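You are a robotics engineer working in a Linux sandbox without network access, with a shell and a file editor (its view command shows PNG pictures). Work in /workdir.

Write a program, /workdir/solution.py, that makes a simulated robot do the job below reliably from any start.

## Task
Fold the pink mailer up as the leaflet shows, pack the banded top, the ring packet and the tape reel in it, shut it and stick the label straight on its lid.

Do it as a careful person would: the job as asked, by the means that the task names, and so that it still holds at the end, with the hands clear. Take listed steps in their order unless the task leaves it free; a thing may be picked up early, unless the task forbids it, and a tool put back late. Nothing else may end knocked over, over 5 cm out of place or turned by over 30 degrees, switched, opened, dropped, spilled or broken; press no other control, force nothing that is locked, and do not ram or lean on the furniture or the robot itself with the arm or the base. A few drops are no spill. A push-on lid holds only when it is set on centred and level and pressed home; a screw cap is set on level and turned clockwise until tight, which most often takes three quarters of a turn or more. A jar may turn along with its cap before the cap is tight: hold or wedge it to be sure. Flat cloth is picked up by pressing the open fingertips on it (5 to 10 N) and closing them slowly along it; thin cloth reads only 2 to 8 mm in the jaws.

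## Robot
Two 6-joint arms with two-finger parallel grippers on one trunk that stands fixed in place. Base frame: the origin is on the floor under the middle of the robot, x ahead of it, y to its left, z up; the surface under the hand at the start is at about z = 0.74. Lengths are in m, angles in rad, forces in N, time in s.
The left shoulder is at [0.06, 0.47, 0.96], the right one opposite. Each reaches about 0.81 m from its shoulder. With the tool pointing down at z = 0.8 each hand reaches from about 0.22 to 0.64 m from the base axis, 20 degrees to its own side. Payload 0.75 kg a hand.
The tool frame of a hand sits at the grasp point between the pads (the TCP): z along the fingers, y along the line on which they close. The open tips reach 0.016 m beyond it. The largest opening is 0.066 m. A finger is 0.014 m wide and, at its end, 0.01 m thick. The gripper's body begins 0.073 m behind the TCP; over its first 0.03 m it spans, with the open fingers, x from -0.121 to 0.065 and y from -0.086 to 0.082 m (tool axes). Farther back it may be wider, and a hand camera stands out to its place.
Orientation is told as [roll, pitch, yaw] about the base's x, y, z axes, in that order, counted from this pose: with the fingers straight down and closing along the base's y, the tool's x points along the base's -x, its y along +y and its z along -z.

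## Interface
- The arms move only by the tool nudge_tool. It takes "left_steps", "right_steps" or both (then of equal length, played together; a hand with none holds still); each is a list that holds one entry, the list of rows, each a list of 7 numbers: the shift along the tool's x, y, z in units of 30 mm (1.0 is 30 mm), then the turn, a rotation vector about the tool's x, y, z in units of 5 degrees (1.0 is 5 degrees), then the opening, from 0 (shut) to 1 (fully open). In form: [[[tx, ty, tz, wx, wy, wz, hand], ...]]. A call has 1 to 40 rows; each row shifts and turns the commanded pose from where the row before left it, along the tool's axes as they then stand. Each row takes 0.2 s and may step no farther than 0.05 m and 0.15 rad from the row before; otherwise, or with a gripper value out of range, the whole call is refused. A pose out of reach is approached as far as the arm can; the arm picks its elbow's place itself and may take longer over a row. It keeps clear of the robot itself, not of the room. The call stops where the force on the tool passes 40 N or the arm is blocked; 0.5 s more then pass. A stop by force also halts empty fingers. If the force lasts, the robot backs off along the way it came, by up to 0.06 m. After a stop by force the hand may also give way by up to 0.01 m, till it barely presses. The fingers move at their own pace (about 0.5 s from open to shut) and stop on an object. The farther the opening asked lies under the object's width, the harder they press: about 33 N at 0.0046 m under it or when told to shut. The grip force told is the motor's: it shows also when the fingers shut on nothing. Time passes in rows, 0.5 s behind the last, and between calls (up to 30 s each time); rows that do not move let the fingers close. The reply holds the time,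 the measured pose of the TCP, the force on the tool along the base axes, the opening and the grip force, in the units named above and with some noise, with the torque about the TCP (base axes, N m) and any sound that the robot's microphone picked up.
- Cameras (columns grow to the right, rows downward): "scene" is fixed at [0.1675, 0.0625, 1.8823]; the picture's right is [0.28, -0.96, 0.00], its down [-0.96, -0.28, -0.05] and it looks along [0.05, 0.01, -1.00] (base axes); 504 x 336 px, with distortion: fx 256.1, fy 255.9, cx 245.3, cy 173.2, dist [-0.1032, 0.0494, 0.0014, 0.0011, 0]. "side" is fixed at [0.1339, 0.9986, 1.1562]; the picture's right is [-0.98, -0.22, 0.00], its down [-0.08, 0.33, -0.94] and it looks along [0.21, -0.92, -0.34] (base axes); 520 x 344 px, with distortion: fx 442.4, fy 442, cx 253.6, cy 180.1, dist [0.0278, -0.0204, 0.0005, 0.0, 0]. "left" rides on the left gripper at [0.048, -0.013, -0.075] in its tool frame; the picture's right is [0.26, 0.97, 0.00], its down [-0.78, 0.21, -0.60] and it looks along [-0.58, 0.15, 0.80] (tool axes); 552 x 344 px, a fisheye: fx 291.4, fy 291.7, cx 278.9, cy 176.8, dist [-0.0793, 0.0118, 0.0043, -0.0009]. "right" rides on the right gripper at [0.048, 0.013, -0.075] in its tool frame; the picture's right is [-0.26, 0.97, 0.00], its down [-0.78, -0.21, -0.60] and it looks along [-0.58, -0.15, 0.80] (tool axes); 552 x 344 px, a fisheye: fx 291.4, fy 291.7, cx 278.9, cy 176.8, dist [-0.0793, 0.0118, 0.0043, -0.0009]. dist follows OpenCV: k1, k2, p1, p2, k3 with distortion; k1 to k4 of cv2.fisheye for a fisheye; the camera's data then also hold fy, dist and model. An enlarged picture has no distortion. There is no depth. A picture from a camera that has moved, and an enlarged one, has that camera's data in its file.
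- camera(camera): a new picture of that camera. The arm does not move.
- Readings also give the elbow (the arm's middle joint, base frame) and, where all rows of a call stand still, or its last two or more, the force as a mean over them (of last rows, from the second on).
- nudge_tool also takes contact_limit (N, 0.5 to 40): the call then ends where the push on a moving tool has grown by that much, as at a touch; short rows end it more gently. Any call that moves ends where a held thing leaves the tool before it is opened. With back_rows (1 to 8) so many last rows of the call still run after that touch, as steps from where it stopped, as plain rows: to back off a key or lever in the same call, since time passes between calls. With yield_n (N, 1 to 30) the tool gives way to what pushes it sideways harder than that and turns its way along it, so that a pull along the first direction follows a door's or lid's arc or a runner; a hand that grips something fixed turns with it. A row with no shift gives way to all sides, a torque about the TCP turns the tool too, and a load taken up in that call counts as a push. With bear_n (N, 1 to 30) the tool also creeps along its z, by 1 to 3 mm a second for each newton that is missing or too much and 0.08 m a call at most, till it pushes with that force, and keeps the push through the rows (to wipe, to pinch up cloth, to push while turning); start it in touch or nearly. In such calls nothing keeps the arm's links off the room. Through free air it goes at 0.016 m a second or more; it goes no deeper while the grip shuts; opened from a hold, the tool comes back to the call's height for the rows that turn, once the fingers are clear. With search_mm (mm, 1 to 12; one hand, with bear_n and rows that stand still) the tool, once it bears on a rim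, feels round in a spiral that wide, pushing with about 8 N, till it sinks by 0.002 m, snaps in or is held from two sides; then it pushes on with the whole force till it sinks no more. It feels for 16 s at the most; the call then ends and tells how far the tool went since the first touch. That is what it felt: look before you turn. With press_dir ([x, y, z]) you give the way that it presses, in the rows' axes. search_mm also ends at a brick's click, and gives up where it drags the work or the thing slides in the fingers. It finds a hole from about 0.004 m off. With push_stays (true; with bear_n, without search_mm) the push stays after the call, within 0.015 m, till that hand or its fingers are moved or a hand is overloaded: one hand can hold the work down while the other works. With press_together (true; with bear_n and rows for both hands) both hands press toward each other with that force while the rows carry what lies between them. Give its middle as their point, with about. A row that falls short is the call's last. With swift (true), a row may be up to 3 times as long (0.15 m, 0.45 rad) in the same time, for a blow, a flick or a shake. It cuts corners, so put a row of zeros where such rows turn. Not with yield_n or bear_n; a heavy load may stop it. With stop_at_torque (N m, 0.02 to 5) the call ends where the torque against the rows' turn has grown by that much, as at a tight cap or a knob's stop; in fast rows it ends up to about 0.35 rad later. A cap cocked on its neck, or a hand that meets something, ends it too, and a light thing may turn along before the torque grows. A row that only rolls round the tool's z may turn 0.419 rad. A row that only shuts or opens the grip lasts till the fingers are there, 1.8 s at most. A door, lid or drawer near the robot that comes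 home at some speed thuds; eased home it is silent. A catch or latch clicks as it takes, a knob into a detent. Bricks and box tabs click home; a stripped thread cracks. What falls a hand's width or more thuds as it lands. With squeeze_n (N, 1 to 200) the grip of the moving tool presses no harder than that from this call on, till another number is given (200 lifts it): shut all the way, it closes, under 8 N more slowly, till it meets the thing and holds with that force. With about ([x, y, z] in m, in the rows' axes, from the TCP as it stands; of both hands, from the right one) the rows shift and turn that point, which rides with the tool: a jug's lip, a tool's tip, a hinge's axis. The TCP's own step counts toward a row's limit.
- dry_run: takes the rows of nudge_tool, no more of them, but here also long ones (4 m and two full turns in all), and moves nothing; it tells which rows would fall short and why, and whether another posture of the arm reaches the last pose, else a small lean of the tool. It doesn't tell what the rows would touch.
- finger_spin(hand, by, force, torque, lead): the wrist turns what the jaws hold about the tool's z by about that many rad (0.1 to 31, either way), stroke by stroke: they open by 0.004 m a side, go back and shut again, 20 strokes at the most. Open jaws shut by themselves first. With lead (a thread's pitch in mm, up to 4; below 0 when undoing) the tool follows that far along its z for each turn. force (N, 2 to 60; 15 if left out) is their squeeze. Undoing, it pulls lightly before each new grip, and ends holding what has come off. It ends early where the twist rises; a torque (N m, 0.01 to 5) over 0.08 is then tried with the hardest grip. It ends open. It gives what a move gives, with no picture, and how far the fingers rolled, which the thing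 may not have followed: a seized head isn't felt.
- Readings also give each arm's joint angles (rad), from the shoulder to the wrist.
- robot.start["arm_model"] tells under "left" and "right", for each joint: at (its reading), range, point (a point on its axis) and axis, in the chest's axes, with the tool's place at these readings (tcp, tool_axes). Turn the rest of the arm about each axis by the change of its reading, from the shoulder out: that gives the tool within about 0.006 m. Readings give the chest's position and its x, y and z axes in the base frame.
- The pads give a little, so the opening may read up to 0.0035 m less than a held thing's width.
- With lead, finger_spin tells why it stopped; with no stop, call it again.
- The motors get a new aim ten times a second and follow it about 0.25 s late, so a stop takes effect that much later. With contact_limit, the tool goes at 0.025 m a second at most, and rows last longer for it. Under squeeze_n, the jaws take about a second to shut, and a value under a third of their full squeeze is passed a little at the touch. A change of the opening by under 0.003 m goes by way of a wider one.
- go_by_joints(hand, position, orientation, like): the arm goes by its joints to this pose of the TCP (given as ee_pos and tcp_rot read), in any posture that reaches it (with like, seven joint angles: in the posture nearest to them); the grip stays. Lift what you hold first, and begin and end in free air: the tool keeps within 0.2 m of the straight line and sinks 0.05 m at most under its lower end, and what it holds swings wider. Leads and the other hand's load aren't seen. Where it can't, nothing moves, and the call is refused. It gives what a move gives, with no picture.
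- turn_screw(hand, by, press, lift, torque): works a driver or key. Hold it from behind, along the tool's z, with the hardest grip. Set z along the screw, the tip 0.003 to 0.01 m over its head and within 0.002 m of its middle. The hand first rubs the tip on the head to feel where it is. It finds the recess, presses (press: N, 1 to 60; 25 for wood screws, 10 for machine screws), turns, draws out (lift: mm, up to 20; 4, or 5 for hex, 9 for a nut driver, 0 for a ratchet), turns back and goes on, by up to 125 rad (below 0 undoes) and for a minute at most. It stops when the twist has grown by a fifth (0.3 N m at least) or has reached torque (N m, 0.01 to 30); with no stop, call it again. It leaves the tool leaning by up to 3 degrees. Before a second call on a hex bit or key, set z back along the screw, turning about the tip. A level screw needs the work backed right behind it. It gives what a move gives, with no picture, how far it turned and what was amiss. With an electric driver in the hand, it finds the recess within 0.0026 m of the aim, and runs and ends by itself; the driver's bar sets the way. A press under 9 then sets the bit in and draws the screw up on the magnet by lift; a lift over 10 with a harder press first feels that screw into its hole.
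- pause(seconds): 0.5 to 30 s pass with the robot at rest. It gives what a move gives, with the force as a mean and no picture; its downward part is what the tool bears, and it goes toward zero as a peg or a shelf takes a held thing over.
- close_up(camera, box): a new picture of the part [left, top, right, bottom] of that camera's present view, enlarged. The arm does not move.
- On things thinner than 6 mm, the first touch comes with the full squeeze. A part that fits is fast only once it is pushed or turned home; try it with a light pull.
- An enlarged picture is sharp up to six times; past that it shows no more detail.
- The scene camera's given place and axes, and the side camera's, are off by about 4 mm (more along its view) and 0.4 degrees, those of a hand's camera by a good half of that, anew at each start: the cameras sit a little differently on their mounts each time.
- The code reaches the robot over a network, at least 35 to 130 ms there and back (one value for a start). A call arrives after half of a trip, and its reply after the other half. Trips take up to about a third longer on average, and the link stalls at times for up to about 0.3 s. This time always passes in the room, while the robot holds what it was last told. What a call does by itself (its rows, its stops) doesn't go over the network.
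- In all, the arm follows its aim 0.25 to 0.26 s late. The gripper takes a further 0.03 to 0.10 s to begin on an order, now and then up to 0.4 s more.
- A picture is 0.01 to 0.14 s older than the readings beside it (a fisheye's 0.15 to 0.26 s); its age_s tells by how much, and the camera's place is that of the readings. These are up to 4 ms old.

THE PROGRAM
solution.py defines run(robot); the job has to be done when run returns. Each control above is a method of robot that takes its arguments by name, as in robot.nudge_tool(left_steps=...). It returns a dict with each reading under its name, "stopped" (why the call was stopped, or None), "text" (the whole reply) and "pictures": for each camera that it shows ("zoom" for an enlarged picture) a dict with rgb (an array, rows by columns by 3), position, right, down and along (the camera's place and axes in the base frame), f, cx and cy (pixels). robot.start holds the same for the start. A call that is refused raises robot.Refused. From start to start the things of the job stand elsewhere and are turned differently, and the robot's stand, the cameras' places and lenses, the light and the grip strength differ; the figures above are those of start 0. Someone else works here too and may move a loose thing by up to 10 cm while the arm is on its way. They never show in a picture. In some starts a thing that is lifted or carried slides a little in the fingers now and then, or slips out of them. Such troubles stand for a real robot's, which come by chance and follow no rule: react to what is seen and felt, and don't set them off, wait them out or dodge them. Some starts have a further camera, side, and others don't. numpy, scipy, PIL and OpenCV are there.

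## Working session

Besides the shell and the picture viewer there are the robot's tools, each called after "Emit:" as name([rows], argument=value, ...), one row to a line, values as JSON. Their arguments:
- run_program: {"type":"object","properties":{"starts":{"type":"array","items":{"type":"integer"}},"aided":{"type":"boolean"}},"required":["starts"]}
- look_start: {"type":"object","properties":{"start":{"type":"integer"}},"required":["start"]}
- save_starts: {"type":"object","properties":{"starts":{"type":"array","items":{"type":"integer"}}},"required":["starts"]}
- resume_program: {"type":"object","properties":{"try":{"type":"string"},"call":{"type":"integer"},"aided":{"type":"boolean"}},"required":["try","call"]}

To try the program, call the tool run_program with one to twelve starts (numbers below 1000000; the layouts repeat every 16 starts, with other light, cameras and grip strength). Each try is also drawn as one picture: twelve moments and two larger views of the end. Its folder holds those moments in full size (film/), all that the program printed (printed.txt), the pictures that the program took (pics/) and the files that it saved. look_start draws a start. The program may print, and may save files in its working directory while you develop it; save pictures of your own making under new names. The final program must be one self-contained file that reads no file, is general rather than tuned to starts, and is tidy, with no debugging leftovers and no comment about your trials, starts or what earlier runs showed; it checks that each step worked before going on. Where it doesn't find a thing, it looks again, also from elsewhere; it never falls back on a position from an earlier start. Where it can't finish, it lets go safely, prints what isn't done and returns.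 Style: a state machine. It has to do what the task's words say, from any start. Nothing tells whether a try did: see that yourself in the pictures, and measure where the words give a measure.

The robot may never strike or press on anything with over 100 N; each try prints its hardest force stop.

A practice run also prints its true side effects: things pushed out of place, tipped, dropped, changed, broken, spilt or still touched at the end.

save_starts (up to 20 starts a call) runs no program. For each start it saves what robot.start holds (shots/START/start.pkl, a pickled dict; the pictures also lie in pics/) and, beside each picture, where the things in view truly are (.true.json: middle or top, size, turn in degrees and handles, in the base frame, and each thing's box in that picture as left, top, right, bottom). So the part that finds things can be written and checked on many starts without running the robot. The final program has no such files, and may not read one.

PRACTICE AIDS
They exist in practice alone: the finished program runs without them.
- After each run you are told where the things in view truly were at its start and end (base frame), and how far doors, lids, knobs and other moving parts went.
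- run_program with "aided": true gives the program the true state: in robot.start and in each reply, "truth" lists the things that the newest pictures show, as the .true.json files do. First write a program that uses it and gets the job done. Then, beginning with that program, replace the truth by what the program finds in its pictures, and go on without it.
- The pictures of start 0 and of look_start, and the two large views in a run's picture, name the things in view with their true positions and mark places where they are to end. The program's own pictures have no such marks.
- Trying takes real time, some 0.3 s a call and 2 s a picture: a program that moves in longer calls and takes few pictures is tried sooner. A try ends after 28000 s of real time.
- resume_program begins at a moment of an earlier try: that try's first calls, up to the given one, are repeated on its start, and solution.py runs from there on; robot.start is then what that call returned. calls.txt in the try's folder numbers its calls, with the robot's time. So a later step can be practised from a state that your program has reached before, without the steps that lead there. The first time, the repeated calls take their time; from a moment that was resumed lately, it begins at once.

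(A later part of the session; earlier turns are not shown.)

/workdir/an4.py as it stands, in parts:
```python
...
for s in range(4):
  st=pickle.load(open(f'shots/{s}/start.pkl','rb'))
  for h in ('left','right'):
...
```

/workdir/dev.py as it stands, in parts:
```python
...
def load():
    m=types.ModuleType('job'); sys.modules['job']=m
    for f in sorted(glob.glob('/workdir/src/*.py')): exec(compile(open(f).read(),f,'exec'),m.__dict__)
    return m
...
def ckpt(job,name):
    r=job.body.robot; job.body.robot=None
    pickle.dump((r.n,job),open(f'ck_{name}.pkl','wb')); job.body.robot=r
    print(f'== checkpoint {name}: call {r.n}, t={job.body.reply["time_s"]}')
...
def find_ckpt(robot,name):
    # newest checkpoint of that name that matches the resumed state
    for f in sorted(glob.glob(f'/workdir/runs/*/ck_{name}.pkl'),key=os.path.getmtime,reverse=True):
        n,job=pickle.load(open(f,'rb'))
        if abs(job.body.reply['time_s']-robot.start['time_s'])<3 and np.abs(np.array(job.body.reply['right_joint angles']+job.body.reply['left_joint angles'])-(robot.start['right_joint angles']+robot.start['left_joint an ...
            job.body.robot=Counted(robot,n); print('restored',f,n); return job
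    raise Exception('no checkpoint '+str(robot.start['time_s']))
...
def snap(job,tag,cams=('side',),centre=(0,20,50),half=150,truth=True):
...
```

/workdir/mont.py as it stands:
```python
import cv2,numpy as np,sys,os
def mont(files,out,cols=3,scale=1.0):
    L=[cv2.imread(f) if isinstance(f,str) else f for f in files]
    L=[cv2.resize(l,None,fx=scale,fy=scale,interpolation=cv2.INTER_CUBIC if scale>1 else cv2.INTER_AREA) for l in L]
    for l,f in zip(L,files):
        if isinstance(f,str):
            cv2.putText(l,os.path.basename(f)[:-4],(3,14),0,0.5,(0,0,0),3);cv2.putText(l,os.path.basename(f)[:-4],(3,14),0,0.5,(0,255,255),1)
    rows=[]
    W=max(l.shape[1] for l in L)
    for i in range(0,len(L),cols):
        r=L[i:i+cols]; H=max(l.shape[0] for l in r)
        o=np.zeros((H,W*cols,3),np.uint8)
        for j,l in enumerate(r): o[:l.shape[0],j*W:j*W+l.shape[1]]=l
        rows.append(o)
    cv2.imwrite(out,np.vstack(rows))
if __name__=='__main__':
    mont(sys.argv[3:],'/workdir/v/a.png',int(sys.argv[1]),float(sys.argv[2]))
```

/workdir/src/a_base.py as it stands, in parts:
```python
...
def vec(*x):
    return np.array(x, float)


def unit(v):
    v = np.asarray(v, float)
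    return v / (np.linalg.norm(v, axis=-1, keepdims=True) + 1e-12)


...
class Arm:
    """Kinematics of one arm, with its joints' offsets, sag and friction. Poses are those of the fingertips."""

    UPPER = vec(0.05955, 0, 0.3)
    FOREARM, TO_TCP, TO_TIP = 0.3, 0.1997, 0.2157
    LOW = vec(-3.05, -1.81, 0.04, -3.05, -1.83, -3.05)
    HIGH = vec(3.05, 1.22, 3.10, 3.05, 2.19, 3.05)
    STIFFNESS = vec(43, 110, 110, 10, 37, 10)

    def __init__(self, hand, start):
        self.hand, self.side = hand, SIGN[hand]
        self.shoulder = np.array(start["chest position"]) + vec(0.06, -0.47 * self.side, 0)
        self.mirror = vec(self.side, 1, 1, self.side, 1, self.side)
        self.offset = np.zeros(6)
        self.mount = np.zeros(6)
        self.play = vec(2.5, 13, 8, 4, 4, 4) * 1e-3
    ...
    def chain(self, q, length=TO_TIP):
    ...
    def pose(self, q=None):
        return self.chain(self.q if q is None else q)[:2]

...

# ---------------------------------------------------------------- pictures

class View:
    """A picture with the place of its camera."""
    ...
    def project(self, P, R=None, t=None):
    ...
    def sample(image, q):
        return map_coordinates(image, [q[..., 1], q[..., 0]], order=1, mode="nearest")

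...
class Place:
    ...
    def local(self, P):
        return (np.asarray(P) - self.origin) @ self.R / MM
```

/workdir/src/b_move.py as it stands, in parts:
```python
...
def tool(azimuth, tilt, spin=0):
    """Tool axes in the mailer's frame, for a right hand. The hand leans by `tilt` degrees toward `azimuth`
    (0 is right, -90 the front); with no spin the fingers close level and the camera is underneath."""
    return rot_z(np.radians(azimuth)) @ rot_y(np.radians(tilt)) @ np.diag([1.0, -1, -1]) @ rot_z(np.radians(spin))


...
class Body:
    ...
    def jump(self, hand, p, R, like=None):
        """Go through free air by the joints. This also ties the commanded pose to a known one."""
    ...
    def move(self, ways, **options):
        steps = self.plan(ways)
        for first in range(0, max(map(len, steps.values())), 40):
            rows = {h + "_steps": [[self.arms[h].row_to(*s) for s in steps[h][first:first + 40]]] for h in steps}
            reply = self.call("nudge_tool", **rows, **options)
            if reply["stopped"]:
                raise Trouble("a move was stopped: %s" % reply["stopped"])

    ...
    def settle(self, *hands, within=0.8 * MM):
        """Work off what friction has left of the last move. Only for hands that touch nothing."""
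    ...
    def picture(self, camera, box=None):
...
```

Emit:
run_program(starts=[5], aided=true)

```text
start 5: the program ran to its end; ended at 58 s after 53 calls; force stops 0; side effects: order box is still touched; picture: runs/007_start5/film.png
truly, at the start (base frame, m): pink mailer middle [0.334, 0.048, 0.741], turned -101.0 degrees; banded top middle [0.447, 0.372, 0.757], turned -83.0 degrees; pink mailer inside top [0.338, 0.047, 0.743], turned -101.0 degrees; ring packet middle [0.372, 0.389, 0.757], turned -95.0 degrees; tape reel middle [0.304, 0.341, 0.757], turned -87.0 degrees; label middle [0.325, -0.325, 0.815], turned -90.0 degrees; small green board middle [0.378, 0.369, 0.744], turned -87.0 degrees; pink mailer left inner wall middle [0.373, 0.243, 0.741], turned to 0.0 degrees (shut 90.0, open 0.0); pink mailer left wall top middle [0.365, 0.205, 0.741], turned to 0.0 degrees (shut 90.0, open 0.0); pink mailer right outer wall middle [0.31, -0.07, 0.741], turned to -0.0 degrees (shut 90.0, open 0.0); pink mailer right front ear middle [0.232, -0.035, 0.741], turned to -0.0 degrees (shut 90.0, open 0.0); pink mailer right wall top middle [0.302, -0.109, 0.741], turned to 0.0 degrees (shut 90.0, open 0.0); pink mailer front wall middle [0.25, 0.065, 0.741], turned to -0.0 degrees (shut 90.0, open 0.0); pink mailer left outer wall middle [0.357, 0.166, 0.741], turned to -0.0 degrees (shut 90.0, open 0.0); pink mailer right back ear middle [0.396, -0.068, 0.741], turned to 0.0 degrees (shut 90.0, open 0.0); pink mailer right inner wall middle [0.295, -0.147, 0.741], turned to 0.0 degrees (shut 90.0, open 0.0)
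truly, at the end (base frame, m): pink mailer middle [0.341, 0.061, 0.741], turned -101.0 degrees; banded top middle [0.449, 0.376, 0.757], turned -85.0 degrees; pink mailer inside top [0.345, 0.06, 0.743], turned -101.0 degrees; ring packet middle [0.374, 0.394, 0.757], turned -96.0 degrees; tape reel middle [0.305, 0.347, 0.757], turned -88.0 degrees; label middle [0.325, -0.325, 0.815], turned -90.0 degrees; pink mailer right outer wall middle [0.319, -0.057, 0.741], turned to 0.0 degrees (shut 90.0, open 0.0); pink mailer front wall middle [0.257, 0.077, 0.742], turned to 0.1 degrees (shut 90.0, open 0.0); pink mailer back wall middle [0.425, 0.045, 0.742], turned to 0.0 degrees (shut 90.0, open 0.0); pink mailer right front ear middle [0.239, -0.023, 0.742], turned to 0.0 degrees (shut 90.0, open 0.0); pink mailer right back ear middle [0.404, -0.055, 0.742], turned to 0.0 degrees (shut 90.0, open 0.0); pink mailer right wall top middle [0.311, -0.096, 0.742], turned to -0.0 degrees (shut 90.0, open 0.0); pink mailer right inner wall middle [0.304, -0.135, 0.742], turned to -0.0 degrees (shut 90.0, open 0.0); pink mailer left outer wall middle [0.363, 0.179, 0.742], turned to 0.0 degrees (shut 90.0, open 0.0); pink mailer left front ear middle [0.277, 0.176, 0.742], turned to 0.0 degrees (shut 90.0, open 0.0); pink mailer left back ear middle [0.442, 0.145, 0.742], turned to 0.0 degrees (shut 90.0, open 0.0)
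truly, parts that move: pink mailer left inner wall turns from 90 (shut) to 0 (open) degrees: 0 at the start, 0 to 0 on the way, 0 at the end; pink mailer left wall top turns from 90 (shut) to 0 (open) degrees: 0 at the start, 0 to 0 on the way, 0 at the end; pink mailer right outer wall turns from 90 (shut) to 0 (open) degrees: -0 at the start, -0 to -0 on the way, 0 at the end; pink mailer right front ear turns from 90 (shut) to 0 (open) degrees: -0 at the start, -0 to -0 on the way, 0 at the end; pink mailer right wall top turns from 90 (shut) to 0 (open) degrees: 0 at the start, 0 to 0 on the way, -0 at the end; pink mailer front wall turns from 90 (shut) to 0 (open) degrees: -0 at the start, -0 to 0.1 on the way, 0.1 at the end; pink mailer left outer wall turns from 90 (shut) to 0 (open) degrees: -0 at the start, -0 to 0.1 on the way, 0 at the end; pink mailer right back ear turns from 90 (shut) to 0 (open) degrees: 0 at the start, 0 to 0 on the way, 0 at the end
2. ] [ 1. -3. -4. -1.  7. -1.] True
left 5 [ 0.8  2.4 -1.4] [-4.  1.  4. -2. -1. -4.] True
left 6 [ 0.6  1.5 -1. ] [ -4.  -1.   7.  15.  -8. -23.] True
right 0 [-0.2  1.1  1.5] [ 1. -2. -2.  1. -1.  3.] True
right 1 [1.2 2.9 1.9] [ 1.  3. -9. -3. -2.  6.] True
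right 2 the right hand cannot follow its path at waypoint 0
right 3 [2.  0.2 2.5] [-3. -2. -5.  1.  3.  3.] True
right 4 [ 0.  -0.2 -1.5] [ 0.  2.  2. -2. -3. -3.] True
right 5 [-1.  -0.   1.7] [ 3. -4.  1.  1.  5. -3.] True
right 6 [ 0.5 -0.4  2.4] [  1.  -6.   3. -15.  -3.   8.] True
calibrated 0.8910496492880077 [ 0.34   0.042 -0.208] [(array([  3.,   2.,  -9.,  35., -49.,  41.]), array([ 0.1,  1.1, -0.2,  0.9, -0.2, -0.1])), (array([-18.,   2.,   1.,   6.,   8.,  33.]), array([-2.4, -3.1,  0.1,  3. ,  1.2, -4.4]))]
scene [ 3.1 -7.5 -8.2 -0.   1.2 -7.4]
== checkpoint cal: call 32, t=41.5
[34] down: R[40 0 10] e[0 0 0] F[ 6 -2 4] w0 
[34] settled: R[40 0 10] e[0 0 0] F[ 6 -2 4] w0 
7 [38.2  0.6  7.7] [-2.8 -6.8  3.8] [-0.18, 0.14, -0.07] [ 0. 12. -2.  4. 21. -6.]
6 [36.3  1.1  8.6] [-1.4 -2.1  2.8] [-0.18, 0.1, 0.01] [ 0.  9. -1.  5. 13. -6.]
5 [36.3  1.1  8.6] [-2.2 -4.   3.3] [-0.22, 0.08, 0.03] [ 0.  7. -0.  5. 15. -8.]
4 [36.7  1.   7.5] [-2.8 -2.9  4.1] [-0.2, 0.08, 0.05] [ 0.  7.  1.  5. 17. -9.]
3 [36.8  0.9  5.7] [-2.8 -2.8  3. ] [-0.24, 0.11, 0.04] [ 0.  9.  1.  5. 15. -9.]
2 [36.8  0.9  5.2] [-2.5 -4.5  3.9] [-0.22, 0.1, 0.0] [ 0.  7.  1.  6. 16. -9.]
1 [36.4  1.   5.4] [-2.5 -4.1  5.9] [-0.25, 0.12, 0.03] [  0.   5.   1.   6.  16. -10.]
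0 [36.4  0.8  4.5] [-3.5 -5.1  4.3] [-0.22, 0.07, 0.01] [  0.   5.   2.   8.  16. -10.]
-2 [35.1  1.2  5.1] [-3.8 -4.7  7.8] [-0.23, 0.12, 0.0] [  0.  -0.   2.   9.  13. -11.]
-4 [33.8  1.5  5.1] [-3.4 -5.5 10. ] [-0.21, 0.16, 0.0] [  0.  -3.   1.   9.  13. -11.]
-8 [32.4  2.   4.6] [-4.3 -7.3 13.6] [-0.27, 0.16, -0.07] [  0.  -9.   1.   9.  12. -12.]
-12 [29.8  2.8  4.6] [ -5.6 -10.3  19.1] [-0.31, 0.21, -0.04] [  0. -15.  -1.  10.  10. -12.]
-16 [28.4  3.2  4.7] [ -5.9 -10.3  22.5] [-0.32, 0.22, -0.05] [  0. -22.  -2.  11.  11. -13.]
-20 [26.6  3.9  4.7] [ -7.2 -14.   26. ] [-0.34, 0.19, -0.04] [  0. -29.  -3.  10.  12. -15.]
-25 [25.2  4.5  3.9] [ -7.9 -14.6  28.4] [-0.36, 0.26, -0.04] [  0. -37.  -3.   7.  14. -16.]
-30 [22.3  5.2  4.5] [ -9.2 -14.9  31.9] [-0.4, 0.16, -0.01] [  0. -46.  -3.   9.  10. -17.]
[53] 01 press: R[22 5 5] e[-18 5 35] F[16 -6 32] w0  BW=0 FW=0 LBE=0 LFE=0 LOW=0 RBE=0 RFE=0 RIW=0 ROW=0 RWT=0 | box [-18  -3   1] yaw 0.9 tilt 0
```

```bash
cd /workdir; sed -i 's/STIFFNESS = vec(43, 110, 110, 10, 37, 10)/STIFFNESS = vec(100, 250, 220, 20, 37, 10)/' src/a_base.py; cat > solution.py <<'EOF'
import sys; sys.path.insert(0,'/workdir')
from dev import *
def run(robot):
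    job=find_ckpt(robot,'cal')
    b=job.body; h='right'; a=job.arms[h]; W=job.way
    R=tool(-20,10,0)
    w=W(h,vec(190,120,60),R); b.jump(h,w.p,w.R)
    b.move({h:[W(h,vec(190,120,10),grip=0),W(h,vec(190,120,1),speed=0.02),W(h,force=vec(0,0,-15))]})
    log=[]
    for F in ((0,0,-15),(4,0,-15),(0,0,-15),(-4,0,-15),(0,0,-15),(0,4,-15),(0,0,-15),(0,-4,-15),(0,0,-15),(0,0,-25),(5,5,-25),(-5,-5,-25),(0,0,-8)):
        b.move({h:[W(h,force=vec(*F)),Way(rows=4)]})
        Fm=np.array(b.reply['right_mean force'])
        p,Rr,pts,ax=a.chain(a.q); tau=(np.cross(p-pts,Fm)*ax).sum(1)
        log.append(np.r_[a.reading-a.command,tau])
        print(F,np.round(job.place.local(a.pose()[0]),1),np.round(Fm@job.place.R,1),np.round((a.reading-a.command)*1000),np.round(tau,2))
    log=np.array(log); print([np.round(np.polyfit(log[:,i],log[:,6+i],1)[0]) for i in range(6)])
    b.move({h:[W(h,force=vec(0,0,0)),W(h,vec(190,120,60),grip=1),W(h,vec(146,-70,60),tool(-90,35,-90))]})
    l='left'
    w=W(l,vec(40,0,80),tool(0,30,0)); b.jump(l,w.p,w.R)
    b.move({l:[W(l,vec(40,0,12),grip=0)]}); b.settle(l)
    b.move({l:[W(l,vec(40,0,4.5),speed=0.02),W(l,force=vec(0,0,-10))]})
    ckpt(job,'e1')
    R=tool(-90,35,-90); off=-33*R[:,1]
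    b.move({h:[W(h,vec(146,-58,8)+off,R)]}); b.settle(h)
    b.move({h:[W(h,vec(146,-58,0)+off,speed=0.02),W(h,force=vec(0,0,-2))]})
    snap(job,'pre',('side','right'),(140,-30,20),70)
    b.move({h:[W(h,vec(146,-46,0)+off,speed=0.02)]})
    snap(job,'touch',('side','right'),(140,-30,20),70)
    b.move({h:[W(h,vec(146,-40,6)+off,force=vec(0,0,0),speed=0.02),W(h,vec(146,-30,8)+off,speed=0.02)]})
    snap(job,'scoop',('side','right'),(140,-30,20),70)
    b.move({h:[W(h,vec(140,-30,30)+off,speed=0.02)]})
    snap(job,'up',('side','right'),(140,-30,20),90)
    b.move({h:[W(h,vec(146,-30,5)+off,speed=0.02)]})
    snap(job,'down',('side',),(140,-30,20),90)
EOF
cat > sh.py <<'EOF'
# montage of the snapshots of the newest run:  sh.py cols scale [pattern] [run]
import sys,glob,os
from mont import mont
D=sys.argv[4] if len(sys.argv)>4 else max(glob.glob('/workdir/runs/*'),key=os.path.getmtime)
pat=sys.argv[3] if len(sys.argv)>3 else 's*'
F=sorted(sum([glob.glob(f'{D}/{p}.png') for p in pat.split(',')],[])); print(D,len(F))
mont(F,'/workdir/v/a.png',int(sys.argv[1]),float(sys.argv[2]))
EOF
```

```text
(no output)
```

Emit:
resume_program(try="007_start5", call=32, aided=true)

```text
start 5: the program crashed; ended at 72 s after 16 calls; force stops 0; side effects: none; picture: runs/008_start5/film.png
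truly, at the start (base frame, m): pink mailer middle [0.334, 0.048, 0.741], turned -101.0 degrees; banded top middle [0.447, 0.372, 0.757], turned -83.0 degrees; pink mailer inside top [0.338, 0.047, 0.743], turned -101.0 degrees; ring packet middle [0.372, 0.389, 0.757], turned -95.0 degrees; tape reel middle [0.304, 0.341, 0.757], turned -87.0 degrees; label middle [0.325, -0.325, 0.815], turned -90.0 degrees; small green board middle [0.378, 0.369, 0.744], turned -87.0 degrees; pink mailer left inner wall middle [0.373, 0.243, 0.741], turned to 0.0 degrees (shut 90.0, open 0.0); pink mailer left wall top middle [0.365, 0.205, 0.741], turned to 0.0 degrees (shut 90.0, open 0.0); pink mailer right outer wall middle [0.31, -0.07, 0.741], turned to -0.0 degrees (shut 90.0, open 0.0); pink mailer right front ear middle [0.232, -0.035, 0.741], turned to -0.0 degrees (shut 90.0, open 0.0); pink mailer right wall top middle [0.302, -0.109, 0.741], turned to 0.0 degrees (shut 90.0, open 0.0); pink mailer front wall middle [0.25, 0.065, 0.741], turned to -0.0 degrees (shut 90.0, open 0.0); pink mailer left outer wall middle [0.357, 0.166, 0.741], turned to -0.0 degrees (shut 90.0, open 0.0); pink mailer right back ear middle [0.396, -0.068, 0.741], turned to 0.0 degrees (shut 90.0, open 0.0); pink mailer right inner wall middle [0.295, -0.147, 0.741], turned to 0.0 degrees (shut 90.0, open 0.0)
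truly, at the end (base frame, m): pink mailer middle [0.334, 0.048, 0.741], turned -101.0 degrees; banded top middle [0.447, 0.372, 0.757], turned -83.0 degrees; pink mailer inside top [0.338, 0.047, 0.743], turned -101.0 degrees; ring packet middle [0.372, 0.389, 0.757], turned -95.0 degrees; tape reel middle [0.304, 0.341, 0.757], turned -87.0 degrees; label middle [0.325, -0.325, 0.815], turned -90.0 degrees; pink mailer right wall top middle [0.302, -0.109, 0.741], turned to 0.0 degrees (shut 90.0, open 0.0); pink mailer right inner wall middle [0.295, -0.147, 0.741], turned to 0.0 degrees (shut 90.0, open 0.0); pink mailer right outer wall middle [0.31, -0.07, 0.741], turned to -0.0 degrees (shut 90.0, open 0.0); pink mailer right front ear middle [0.232, -0.035, 0.741], turned to -0.0 degrees (shut 90.0, open 0.0); pink mailer right back ear middle [0.396, -0.068, 0.741], turned to 0.0 degrees (shut 90.0, open 0.0); pink mailer front wall middle [0.25, 0.065, 0.741], turned to -0.0 degrees (shut 90.0, open 0.0); pink mailer back wall middle [0.418, 0.031, 0.741], turned to -0.0 degrees (shut 90.0, open 0.0); pink mailer right lid wing middle [0.479, -0.082, 0.741], turned to 0.0 degrees (shut 90.0, open 0.0); label feeder middle [0.365, -0.325, 0.777], turned -90.0 degrees; pink mailer lid middle [0.5, 0.015, 0.741], turned to -0.0 degrees (shut 90.0, open 0.0)
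truly, parts that move: pink mailer left inner wall turns from 90 (shut) to 0 (open) degrees: 0 at the start, 0 to 0 on the way, 0 at the end; pink mailer left wall top turns from 90 (shut) to 0 (open) degrees: 0 at the start, 0 to 0 on the way, 0 at the end; pink mailer right outer wall turns from 90 (shut) to 0 (open) degrees: -0 at the start, -0 to -0 on the way, -0 at the end; pink mailer right front ear turns from 90 (shut) to 0 (open) degrees: -0 at the start, -0 to -0 on the way, -0 at the end; pink mailer right wall top turns from 90 (shut) to 0 (open) degrees: 0 at the start, 0 to 0 on the way, 0 at the end; pink mailer front wall turns from 90 (shut) to 0 (open) degrees: -0 at the start, -0 to -0 on the way, -0 at the end; pink mailer left outer wall turns from 90 (shut) to 0 (open) degrees: -0 at the start, -0 to -0 on the way, -0 at the end; pink mailer right back ear turns from 90 (shut) to 0 (open) degrees: 0 at the start, 0 to 0 on the way, 0 at the end
]
(0, 0, -15) [190.9 118.9  -0.1] [ 0.4  0.4 17.6] [ -0. -20. -16.  -6.  -6.   3.] [-0.26 -8.2  -4.25  0.07 -0.58 -0.  ]
(-4, 0, -15) [191.1 119.4  -0.2] [ 3.8  1.  22. ] [-16. -17.  -9. -11.   9.  -7.] [-1.45 -9.8  -4.38 -0.22 -0.31  0.  ]
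(0, 0, -15) [191.1 119.3  -0.3] [-1.5  2.  19.9] [ -2. -20. -15.  -1.  -8.   1.] [-0.3  -9.83 -5.87  0.11 -1.18  0.  ]
(0, 4, -15) [191.1 119.1  -0.3] [ 1.9 -4.5 20.6] [ 15. -18. -10.  10.   8.   7.] [ 1.11 -8.66 -3.14  0.4   0.27 -0.  ]
(0, 0, -15) [191.3 119.6  -0. ] [-0.1  0.4 20.3] [ -4. -20. -16.   3.  -6.  -4.] [-0.11 -9.55 -5.06  0.15 -0.74 -0.  ]
(0, -4, -15) [191.1 119.1   0.3] [-2.5  5.8 15.4] [-19. -22. -23. -12. -17.  -6.] [-1.41 -8.42 -6.14 -0.17 -1.74  0.  ]
(0, 0, -15) [191.2 119.   -0.6] [-2.   2.6 19.7] [ -2. -18. -18.  -1.  -3.   1.] [-0.4  -9.88 -6.13  0.09 -1.33  0.  ]
(0, 0, -25) [191.1 119.3  -0.3] [-7.   5.5 28.6] [ -2. -39. -26.   3. -17.   1.] [ -0.01 -15.29 -10.73   0.33  -2.83   0.  ]
(5, 5, -25) [191.4 119.2  -0.5] [-12.3   1.4  27.3] [ 38. -40. -27.  19. -18.  10.] [  3.04 -15.06 -11.1    1.05  -3.06  -0.  ]
(-5, -5, -25) [190.9 119.4  -0.1] [-1.3 10.1 27.3] [-40. -38. -25. -21. -16. -13.] [ -3.36 -14.38  -9.81  -0.52  -2.62  -0.  ]
(0, 0, -8) [191.9 119.1  -0.6] [ 2.5 -1.6 15.9] [-6. -7. -5.  8. -1. -4.] [-0.1  -6.76 -2.58  0.08  0.1   0.  ]
[np.float64(81.0), np.float64(265.0), np.float64(367.0), np.float64(32.0), np.float64(106.0), np.float64(-0.0)]
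  [48] right hand out of reach, approached as far as the arm can: row 18 (row 18: the arm would meet the robot's body; short by 0.012 m and 0.035 rad)
  [48] STOP stopped in row 18 (right hand): the arm was blocked (arm near the robot's body); the commanded pose is now the measured one
Traceback (most recent call last):
  File "solution.py", line 17, in run
    b.move({h:[W(h,force=vec(0,0,0)),W(h,vec(190,120,60),grip=1),W(h,vec(146,-70,60),tool(-90,35,-90))]})
    ~~~~~~^^^^^^^^^^^^^^^^^^^^^^^^^^^^^^^^^^^^^^^^^^^^^^^^^^^^^^^^^^^^^^^^^^^^^^^^^^^^^^^^^^^^^^^^^^^^^^^
  File "/workdir/src/b_move.py", line 85, in move
    raise Trouble("a move was stopped: %s" % reply["stopped"])
job.Trouble: a move was stopped: stopped in row 18 (right hand): the arm was blocked (arm near the robot's body); the commanded pose is now the measured one
```

```bash
cd /workdir; python3 sh.py 3 1
```

```text
/workdir/runs/008_start5 0Traceback (most recent call last):
  File "/workdir/sh.py", line 7, in <module>
    mont(F,'/workdir/v/a.png',int(sys.argv[1]),float(sys.argv[2]))
    ~~~~^^^^^^^^^^^^^^^^^^^^^^^^^^^^^^^^^^^^^^^^^^^^^^^^^^^^^^^^^^
  File "/workdir/mont.py", line 9, in mont
    W=max(l.shape[1] for l in L)
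ValueError: max() iterable argument is empty
```

View /workdir/v/a.png

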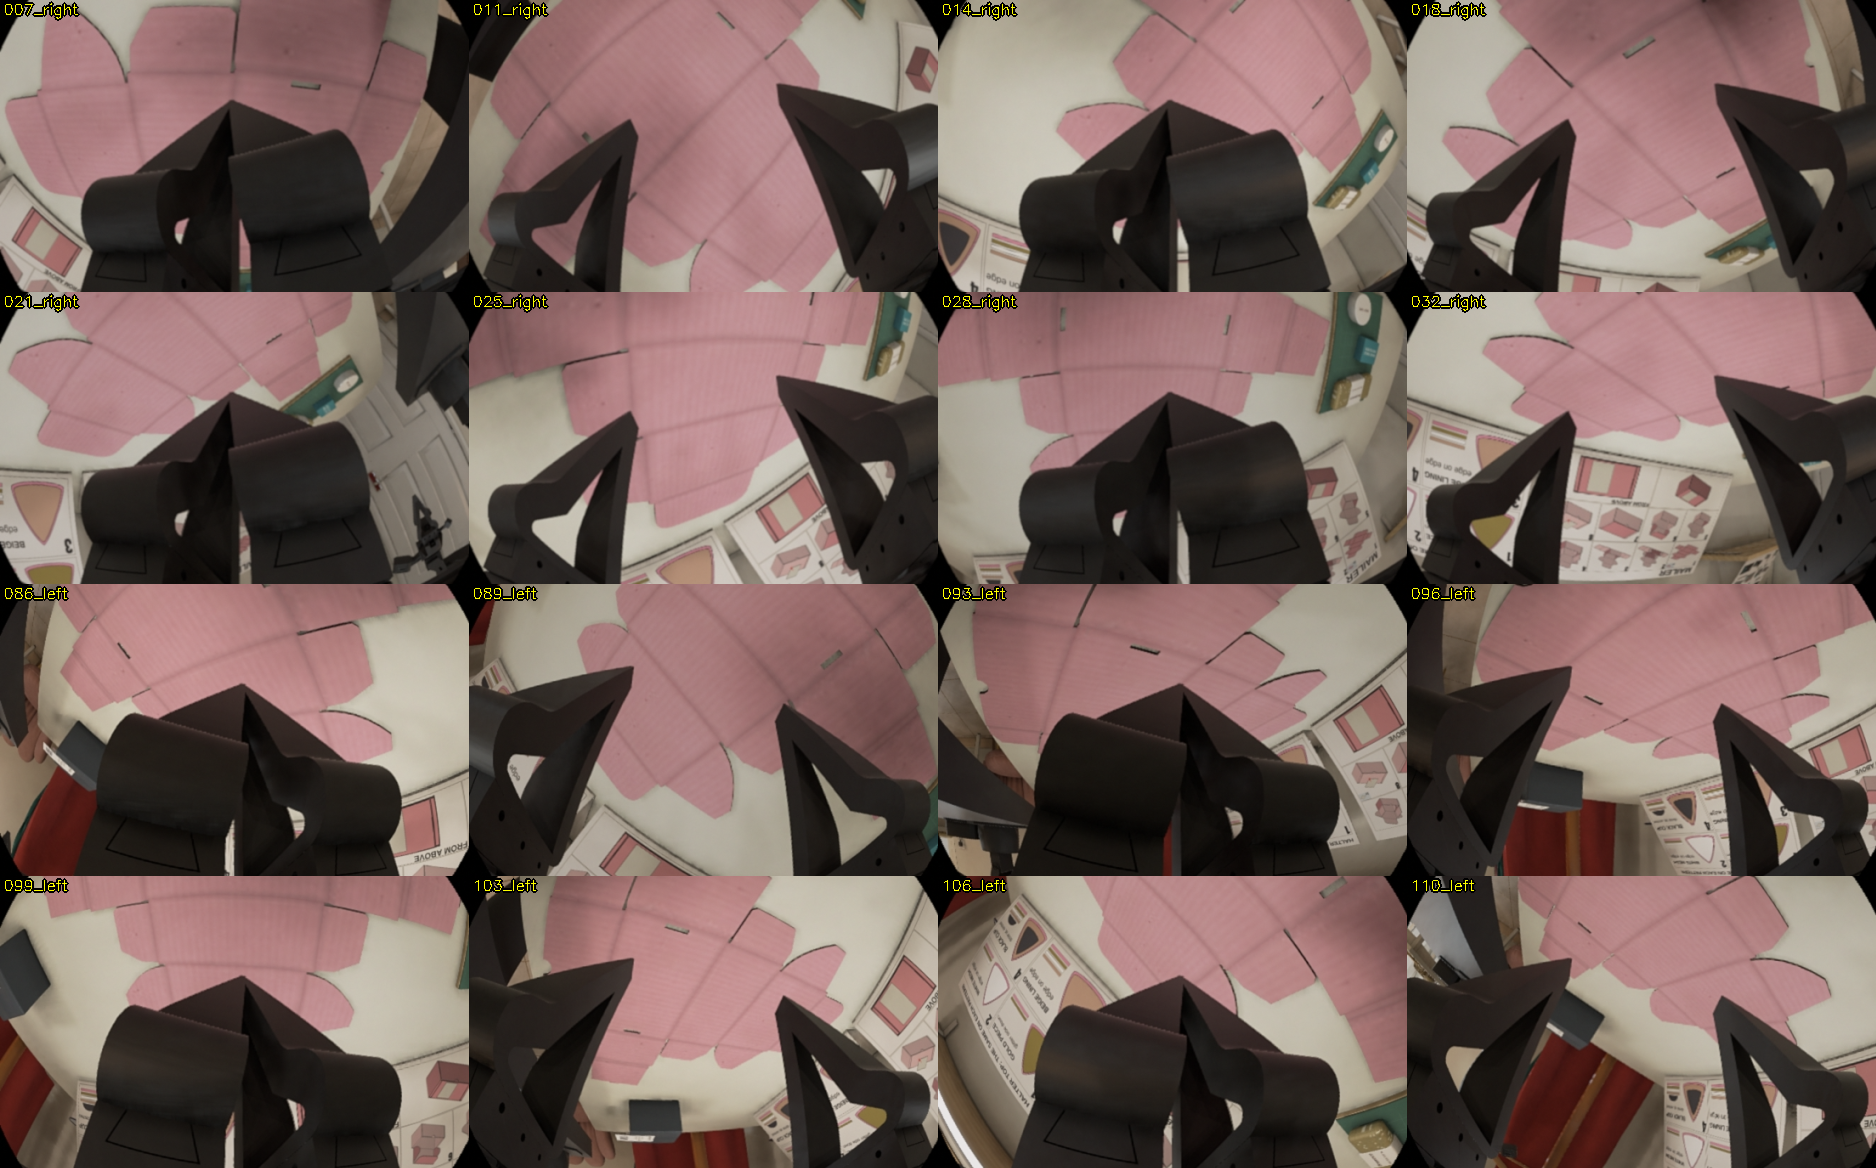

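```bash
cd /workdir; sed -i 's/STIFFNESS = vec(100, 250, 220, 20, 37, 10)/STIFFNESS = vec(80, 265, 340, 30, 90, 30)/' src/a_base.py; cat > an5.py <<'EOF'
from dev import *
from mont import mont
L=[]
for s in range(16):
    d=pickle.load(open(f'shots/{s}/start.pkl','rb')); v=View(d['pictures']['scene'])
    S=380
    X,Y=np.meshgrid(np.arange(0.9,0.0,-1/S),np.arange(0.7,-0.6,-1/S),indexing='ij')
    q=v.project(np.stack([X,Y,X*0+0.742],-1)).astype(np.float32)
    im=cv2.remap(v.rgb,q[...,0],q[...,1],cv2.INTER_CUBIC)[:,:,::-1].copy()
    for x in (0.2,0.4,0.6,0.8): cv2.line(im,(0,int((0.9-x)*S)),(999,int((0.9-x)*S)),(255,0,0),1)
    for y in (-.4,-.2,0,.2,.4,.6): cv2.line(im,(int((0.7-y)*S),0),(int((0.7-y)*S),999),(255,0,0),1)
    cv2.putText(im,str(s),(5,20),0,0.7,(0,255,255),2)
    L.append(im)
    X,Y=np.meshgrid(np.arange(0.3,0.05,-0.002),np.arange(0.3,0.0,-0.01),indexing='ij')
    l=np.median(v.sample(v.light,v.project(np.stack([X,Y,X*0+0.833],-1))),1); print(s,'plate edge',round(X[np.argmax(l[:-4]-l[4:])+2,0],3),end='; ')
mont(L,'v/a.png',4)
EOF
python3 an5.py
```

```text
0 plate edge 0.178; 1 plate edge 0.18; 2 plate edge 0.166; 3 plate edge 0.196; 4 plate edge 0.188; 5 plate edge 0.194; 6 plate edge 0.196; 7 plate edge 0.18; 8 plate edge 0.184; 9 plate edge 0.242; 10 plate edge 0.184; 11 plate edge 0.194; 12 plate edge 0.174; 13 plate edge 0.18; 14 plate edge 0.182; 15 plate edge 0.23; 
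```

View /workdir/v/a.png

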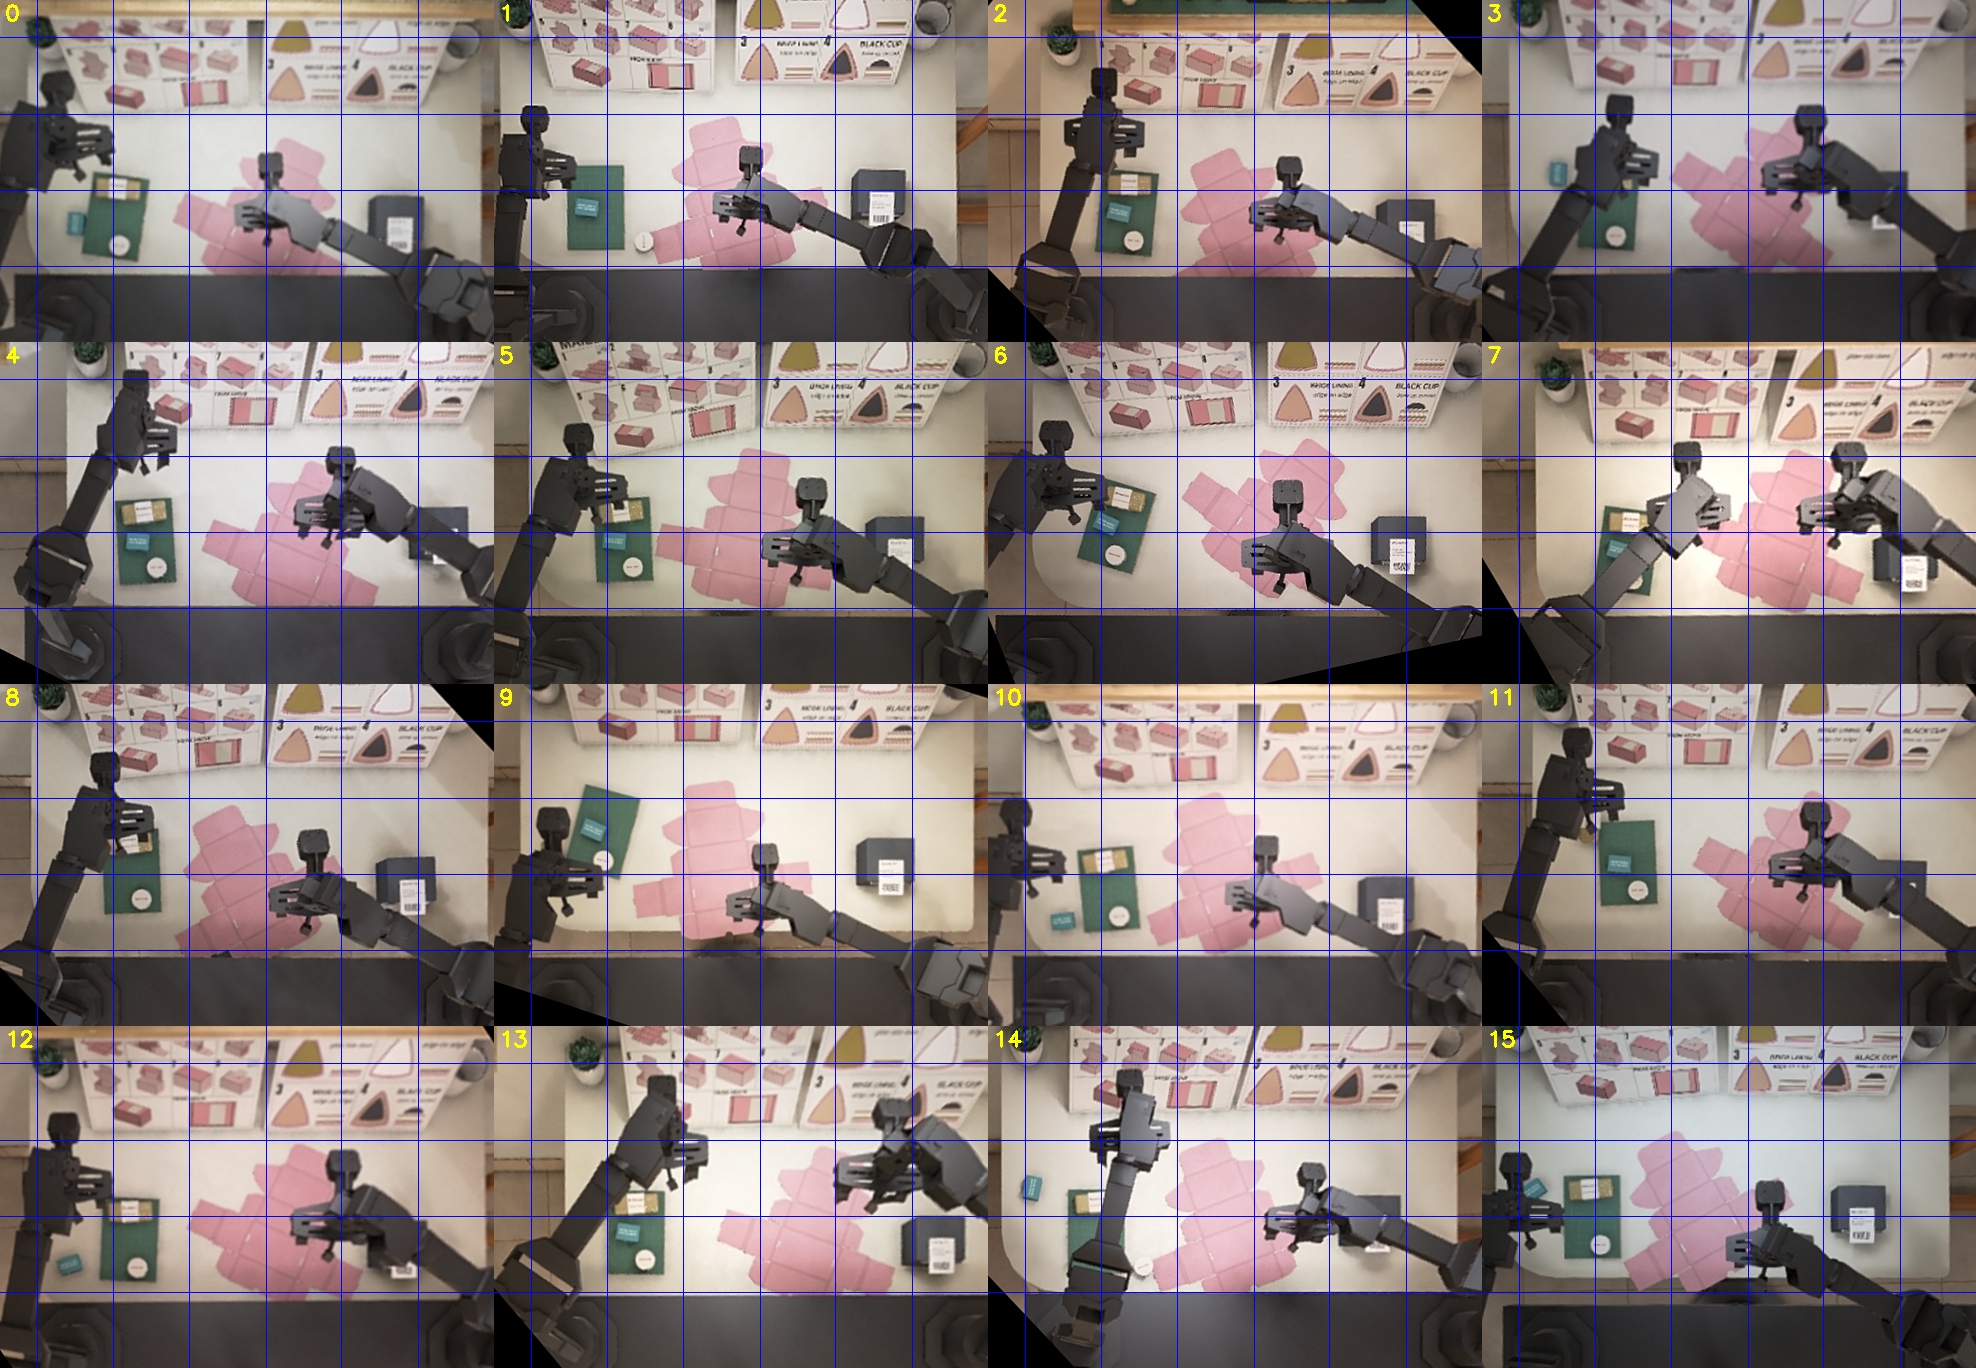

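```bash
cd /workdir; cat > solution.py <<'EOF'
import sys; sys.path.insert(0,'/workdir')
from dev import *
def run(robot):
    job=find_ckpt(robot,'cal')
    b=job.body; h='right'; a=job.arms[h]; W=job.way
    sv=b.picture('side'); p=vec(0.42,-0.22,0.92)
    d=unit(p+[0,0,0.08]-sv.t); z=unit(-EZ+d*d[2]); 
    for k,(x,g) in enumerate(((np.cross(d,z),0),(d,0),(d,1))):
        x=x if k==0 else -x
        R=np.array([x,np.cross(z,x),z]).T
        if k==0: b.jump(h,p,R)
        b.move({h:[Way(p,R,grip=g),Way(rows=3)]})
        P,R=a.pose()
        for n,(c,hh) in enumerate(((0.11,0.135),(0.04,0.055))):
            q=sv.project(P-R[:,2]*c); r=hh*sv.data['f']/np.linalg.norm(P-sv.t)
            v=b.picture('side',[q[0]-1.5*r,q[1]-r,q[0]+1.5*r,q[1]+r]); pickle.dump((v,P,R),open(f'g{k}{n}.pkl','wb'))
    R=tool(90,30,90); off=33*R[:,1]
    w=W(h,vec(146,70,60)+off,R); b.jump(h,w.p,w.R)
    l='left'
    w=W(l,vec(50,0,80),tool(0,30,0)); b.jump(l,w.p,w.R)
    b.move({l:[W(l,vec(50,0,12),grip=0)]}); b.settle(l)
    b.move({l:[W(l,vec(50,0,4.5),speed=0.02),W(l,force=vec(0,0,-10))]})
    ckpt(job,'e1')
    b.move({h:[W(h,vec(146,58,8)+off,R)]}); b.settle(h)
    b.move({h:[W(h,vec(146,58,0)+off,speed=0.02),W(h,force=vec(0,0,-2))]})
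    snap(job,'pre',('side','right'),(140,30,20),70)
    b.move({h:[W(h,vec(146,46,0)+off,speed=0.02)]})
    snap(job,'touch',('side','right'),(140,30,20),70)
    b.move({h:[W(h,vec(146,40,6)+off,force=vec(0,0,0),speed=0.02),W(h,vec(146,30,8)+off,speed=0.02)]})
    snap(job,'scoop',('side','right'),(140,30,20),70)
    b.move({h:[W(h,vec(140,30,30)+off,speed=0.02)]})
    snap(job,'up',('side','right'),(140,30,20),90)
    b.move({h:[W(h,vec(146,30,5)+off,speed=0.02)]})
    snap(job,'down',('side',),(140,30,20),90)
EOF
```

```text
(no output)
```

Emit:
resume_program(try="007_start5", call=32, aided=true)

```text
start 5: the program ran to its end; ended at 72 s after 37 calls; force stops 0; side effects: order box is still touched; order box right side is still touched; picture: runs/009_start5/film.png
truly, at the start (base frame, m): pink mailer middle [0.334, 0.048, 0.741], turned -101.0 degrees; banded top middle [0.447, 0.372, 0.757], turned -83.0 degrees; pink mailer inside top [0.338, 0.047, 0.743], turned -101.0 degrees; ring packet middle [0.372, 0.389, 0.757], turned -95.0 degrees; tape reel middle [0.304, 0.341, 0.757], turned -87.0 degrees; label middle [0.325, -0.325, 0.815], turned -90.0 degrees; small green board middle [0.378, 0.369, 0.744], turned -87.0 degrees; pink mailer left inner wall middle [0.373, 0.243, 0.741], turned to 0.0 degrees (shut 90.0, open 0.0); pink mailer left wall top middle [0.365, 0.205, 0.741], turned to 0.0 degrees (shut 90.0, open 0.0); pink mailer right outer wall middle [0.31, -0.07, 0.741], turned to -0.0 degrees (shut 90.0, open 0.0); pink mailer right front ear middle [0.232, -0.035, 0.741], turned to -0.0 degrees (shut 90.0, open 0.0); pink mailer right wall top middle [0.302, -0.109, 0.741], turned to 0.0 degrees (shut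 90.0, open 0.0); pink mailer front wall middle [0.25, 0.065, 0.741], turned to -0.0 degrees (shut 90.0, open 0.0); pink mailer left outer wall middle [0.357, 0.166, 0.741], turned to -0.0 degrees (shut 90.0, open 0.0); pink mailer right back ear middle [0.396, -0.068, 0.741], turned to 0.0 degrees (shut 90.0, open 0.0); pink mailer right inner wall middle [0.295, -0.147, 0.741], turned to 0.0 degrees (shut 90.0, open 0.0)
truly, at the end (base frame, m): pink mailer middle [0.334, 0.047, 0.741], turned -102.0 degrees; banded top middle [0.447, 0.372, 0.757], turned -83.0 degrees; pink mailer inside top [0.338, 0.046, 0.743], turned -102.0 degrees; ring packet middle [0.372, 0.389, 0.757], turned -95.0 degrees; tape reel middle [0.304, 0.341, 0.757], turned -87.0 degrees; label middle [0.325, -0.325, 0.815], turned -90.0 degrees; pink mailer right wall top middle [0.302, -0.11, 0.741], turned to 0.1 degrees (shut 90.0, open 0.0); pink mailer right outer wall middle [0.31, -0.071, 0.741], turned to -0.0 degrees (shut 90.0, open 0.0); pink mailer left outer wall middle [0.358, 0.164, 0.741], turned to 0.0 degrees (shut 90.0, open 0.0); pink mailer right inner wall middle [0.294, -0.148, 0.742], turned to -0.0 degrees (shut 90.0, open 0.0); pink mailer right back ear middle [0.396, -0.07, 0.742], turned to 0.0 degrees (shut 90.0, open 0.0); pink mailer left front ear middle [0.272, 0.163, 0.742], turned to 0.0 degrees (shut 90.0, open 0.0); pink mailer left back ear middle [0.437, 0.129, 0.742], turned to 0.0 degrees (shut 90.0, open 0.0); pink mailer left wall top middle [0.366, 0.203, 0.742], turned to -0.0 degrees (shut 90.0, open 0.0); pink mailer front wall middle [0.251, 0.064, 0.742], turned to 0.0 degrees (shut 90.0, open 0.0); pink mailer back wall middle [0.418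, 0.029, 0.741], turned to 0.0 degrees (shut 90.0, open 0.0)
truly, parts that move: pink mailer left inner wall turns from 90 (shut) to 0 (open) degrees: 0 at the start, 0 to 0 on the way, 0 at the end; pink mailer left wall top turns from 90 (shut) to 0 (open) degrees: 0 at the start, 0 to 0 on the way, -0 at the end; pink mailer right outer wall turns from 90 (shut) to 0 (open) degrees: -0 at the start, -0 to -0 on the way, -0 at the end; pink mailer right front ear turns from 90 (shut) to 0 (open) degrees: -0 at the start, -0 to -0 on the way, -0 at the end; pink mailer right wall top turns from 90 (shut) to 0 (open) degrees: 0 at the start, 0 to 0.1 on the way, 0.1 at the end; pink mailer front wall turns from 90 (shut) to 0 (open) degrees: -0 at the start, -0 to -0 on the way, 0 at the end; pink mailer left outer wall turns from 90 (shut) to 0 (open) degrees: -0 at the start, -0 to -0 on the way, 0 at the end; pink mailer right back ear turns from 90 (shut) to 0 (open) degrees: 0 at the start, 0 to 0 on the way, 0 at the end
restored /workdir/runs/007_start5/ck_cal.pkl 32
== checkpoint e1: call 49, t=59.4
[58] 01 pre: L[-50 -1 5] e[ 0 -1 1] F[-6 -8 20] w0 R[145 30 20] e[-1 0 3] F[10 -5 13] w65  BW=0 FW=0 LBE=0 LFE=0 LOW=0 LWT=0 RBE=0 RIW=0 ROW=0 RWT=0 | box [-3 -7  1] yaw 0.9 tilt 0
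[61] 02 touch: L[-50 -1 5] e[ 0 -1 1] F[-7 -8 21] w0 R[145 29 20] e[-1 12 3] F[-10 11 1] w66  BW=0 FW=0 LBE=0 LFE=0 LOW=0 LWT=0 RBE=0 RIW=0 ROW=0 RWT=0 | box [-3 -7  1] yaw 0.9 tilt 0
[64] 03 scoop: L[-50 0 6] e[0 0 1] F[-5 -7 21] w0 R[147 4 24] e[ 1 3 -1] F[-8 6 -4] w66  BW=0 FW=0 LBE=0 LFE=0 LOW=0 LWT=0 RBE=0 RIW=0 ROW=0 RWT=0 | box [-3 -7  1] yaw -0.1 tilt 0
[67] 04 up: L[-50 0 6] e[0 0 1] F[-6 -6 20] w0 R[139 0 45] e[-1 -1 -2] F[-2 0 -5] w66  BW=0 FW=0 LBE=0 LFE=0 LOW=0 LWT=0 RBE=0 RIW=0 ROW=0 RWT=0 | box [-3 -7  1] yaw -0.1 tilt 0
[69] 05 down: L[-50 0 6] e[0 0 1] F[-6 -6 20] w0 R[145 1 23] e[-1 -1 1] F[-1 1 5] w66  BW=0 FW=0 LBE=0 LFE=0 LOW=0 LWT=0 RBE=0 RIW=0 ROW=0 RWT=0 | box [-3 -7  1] yaw -0.1 tilt 0
```

```bash
cd /workdir; cat > an6.py <<'EOF'
from dev import *
from mont import mont
L=[]
for n,S,ext in ((0,2.2,(140,270,20)),(1,6.5,(48,85,8))):
  for k in range(3):
    v,P,R=pickle.load(open(f'runs/009_start5/g{k}{n}.pkl','rb'))
    ax=R[:,0] if k==0 else R[:,1]
    A,Z=np.meshgrid(np.arange(-ext[0],ext[0],1/S),np.arange(ext[1],-ext[2],-1/S))
    q=v.project(P+A[...,None]*ax*MM-Z[...,None]*R[:,2]*MM).astype(np.float32)
    im=cv2.remap(v.rgb,q[...,0],q[...,1],cv2.INTER_CUBIC)[:,:,::-1]; im=(255*(im/255.)**0.6).astype(np.uint8).copy()
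    st=50 if n==0 else 10
    for x in range(-300,300,st):
        X=int((x+ext[0])*S); cv2.line(im,(X,0),(X,2000),(255,0,0),1); cv2.putText(im,str(x),(X+2,12),0,0.4,(0,0,255))
        Y=int((ext[1]-x)*S); cv2.line(im,(0,Y),(2000,Y),(255,0,0),1); cv2.putText(im,str(x),(2,Y-2),0,0.4,(0,0,255))
    L.append(im)
mont(L,'v/b.png',3)
EOF
python3 an6.py; python3 sh.py 3 1
```

```text
/workdir/runs/009_start5 9
```

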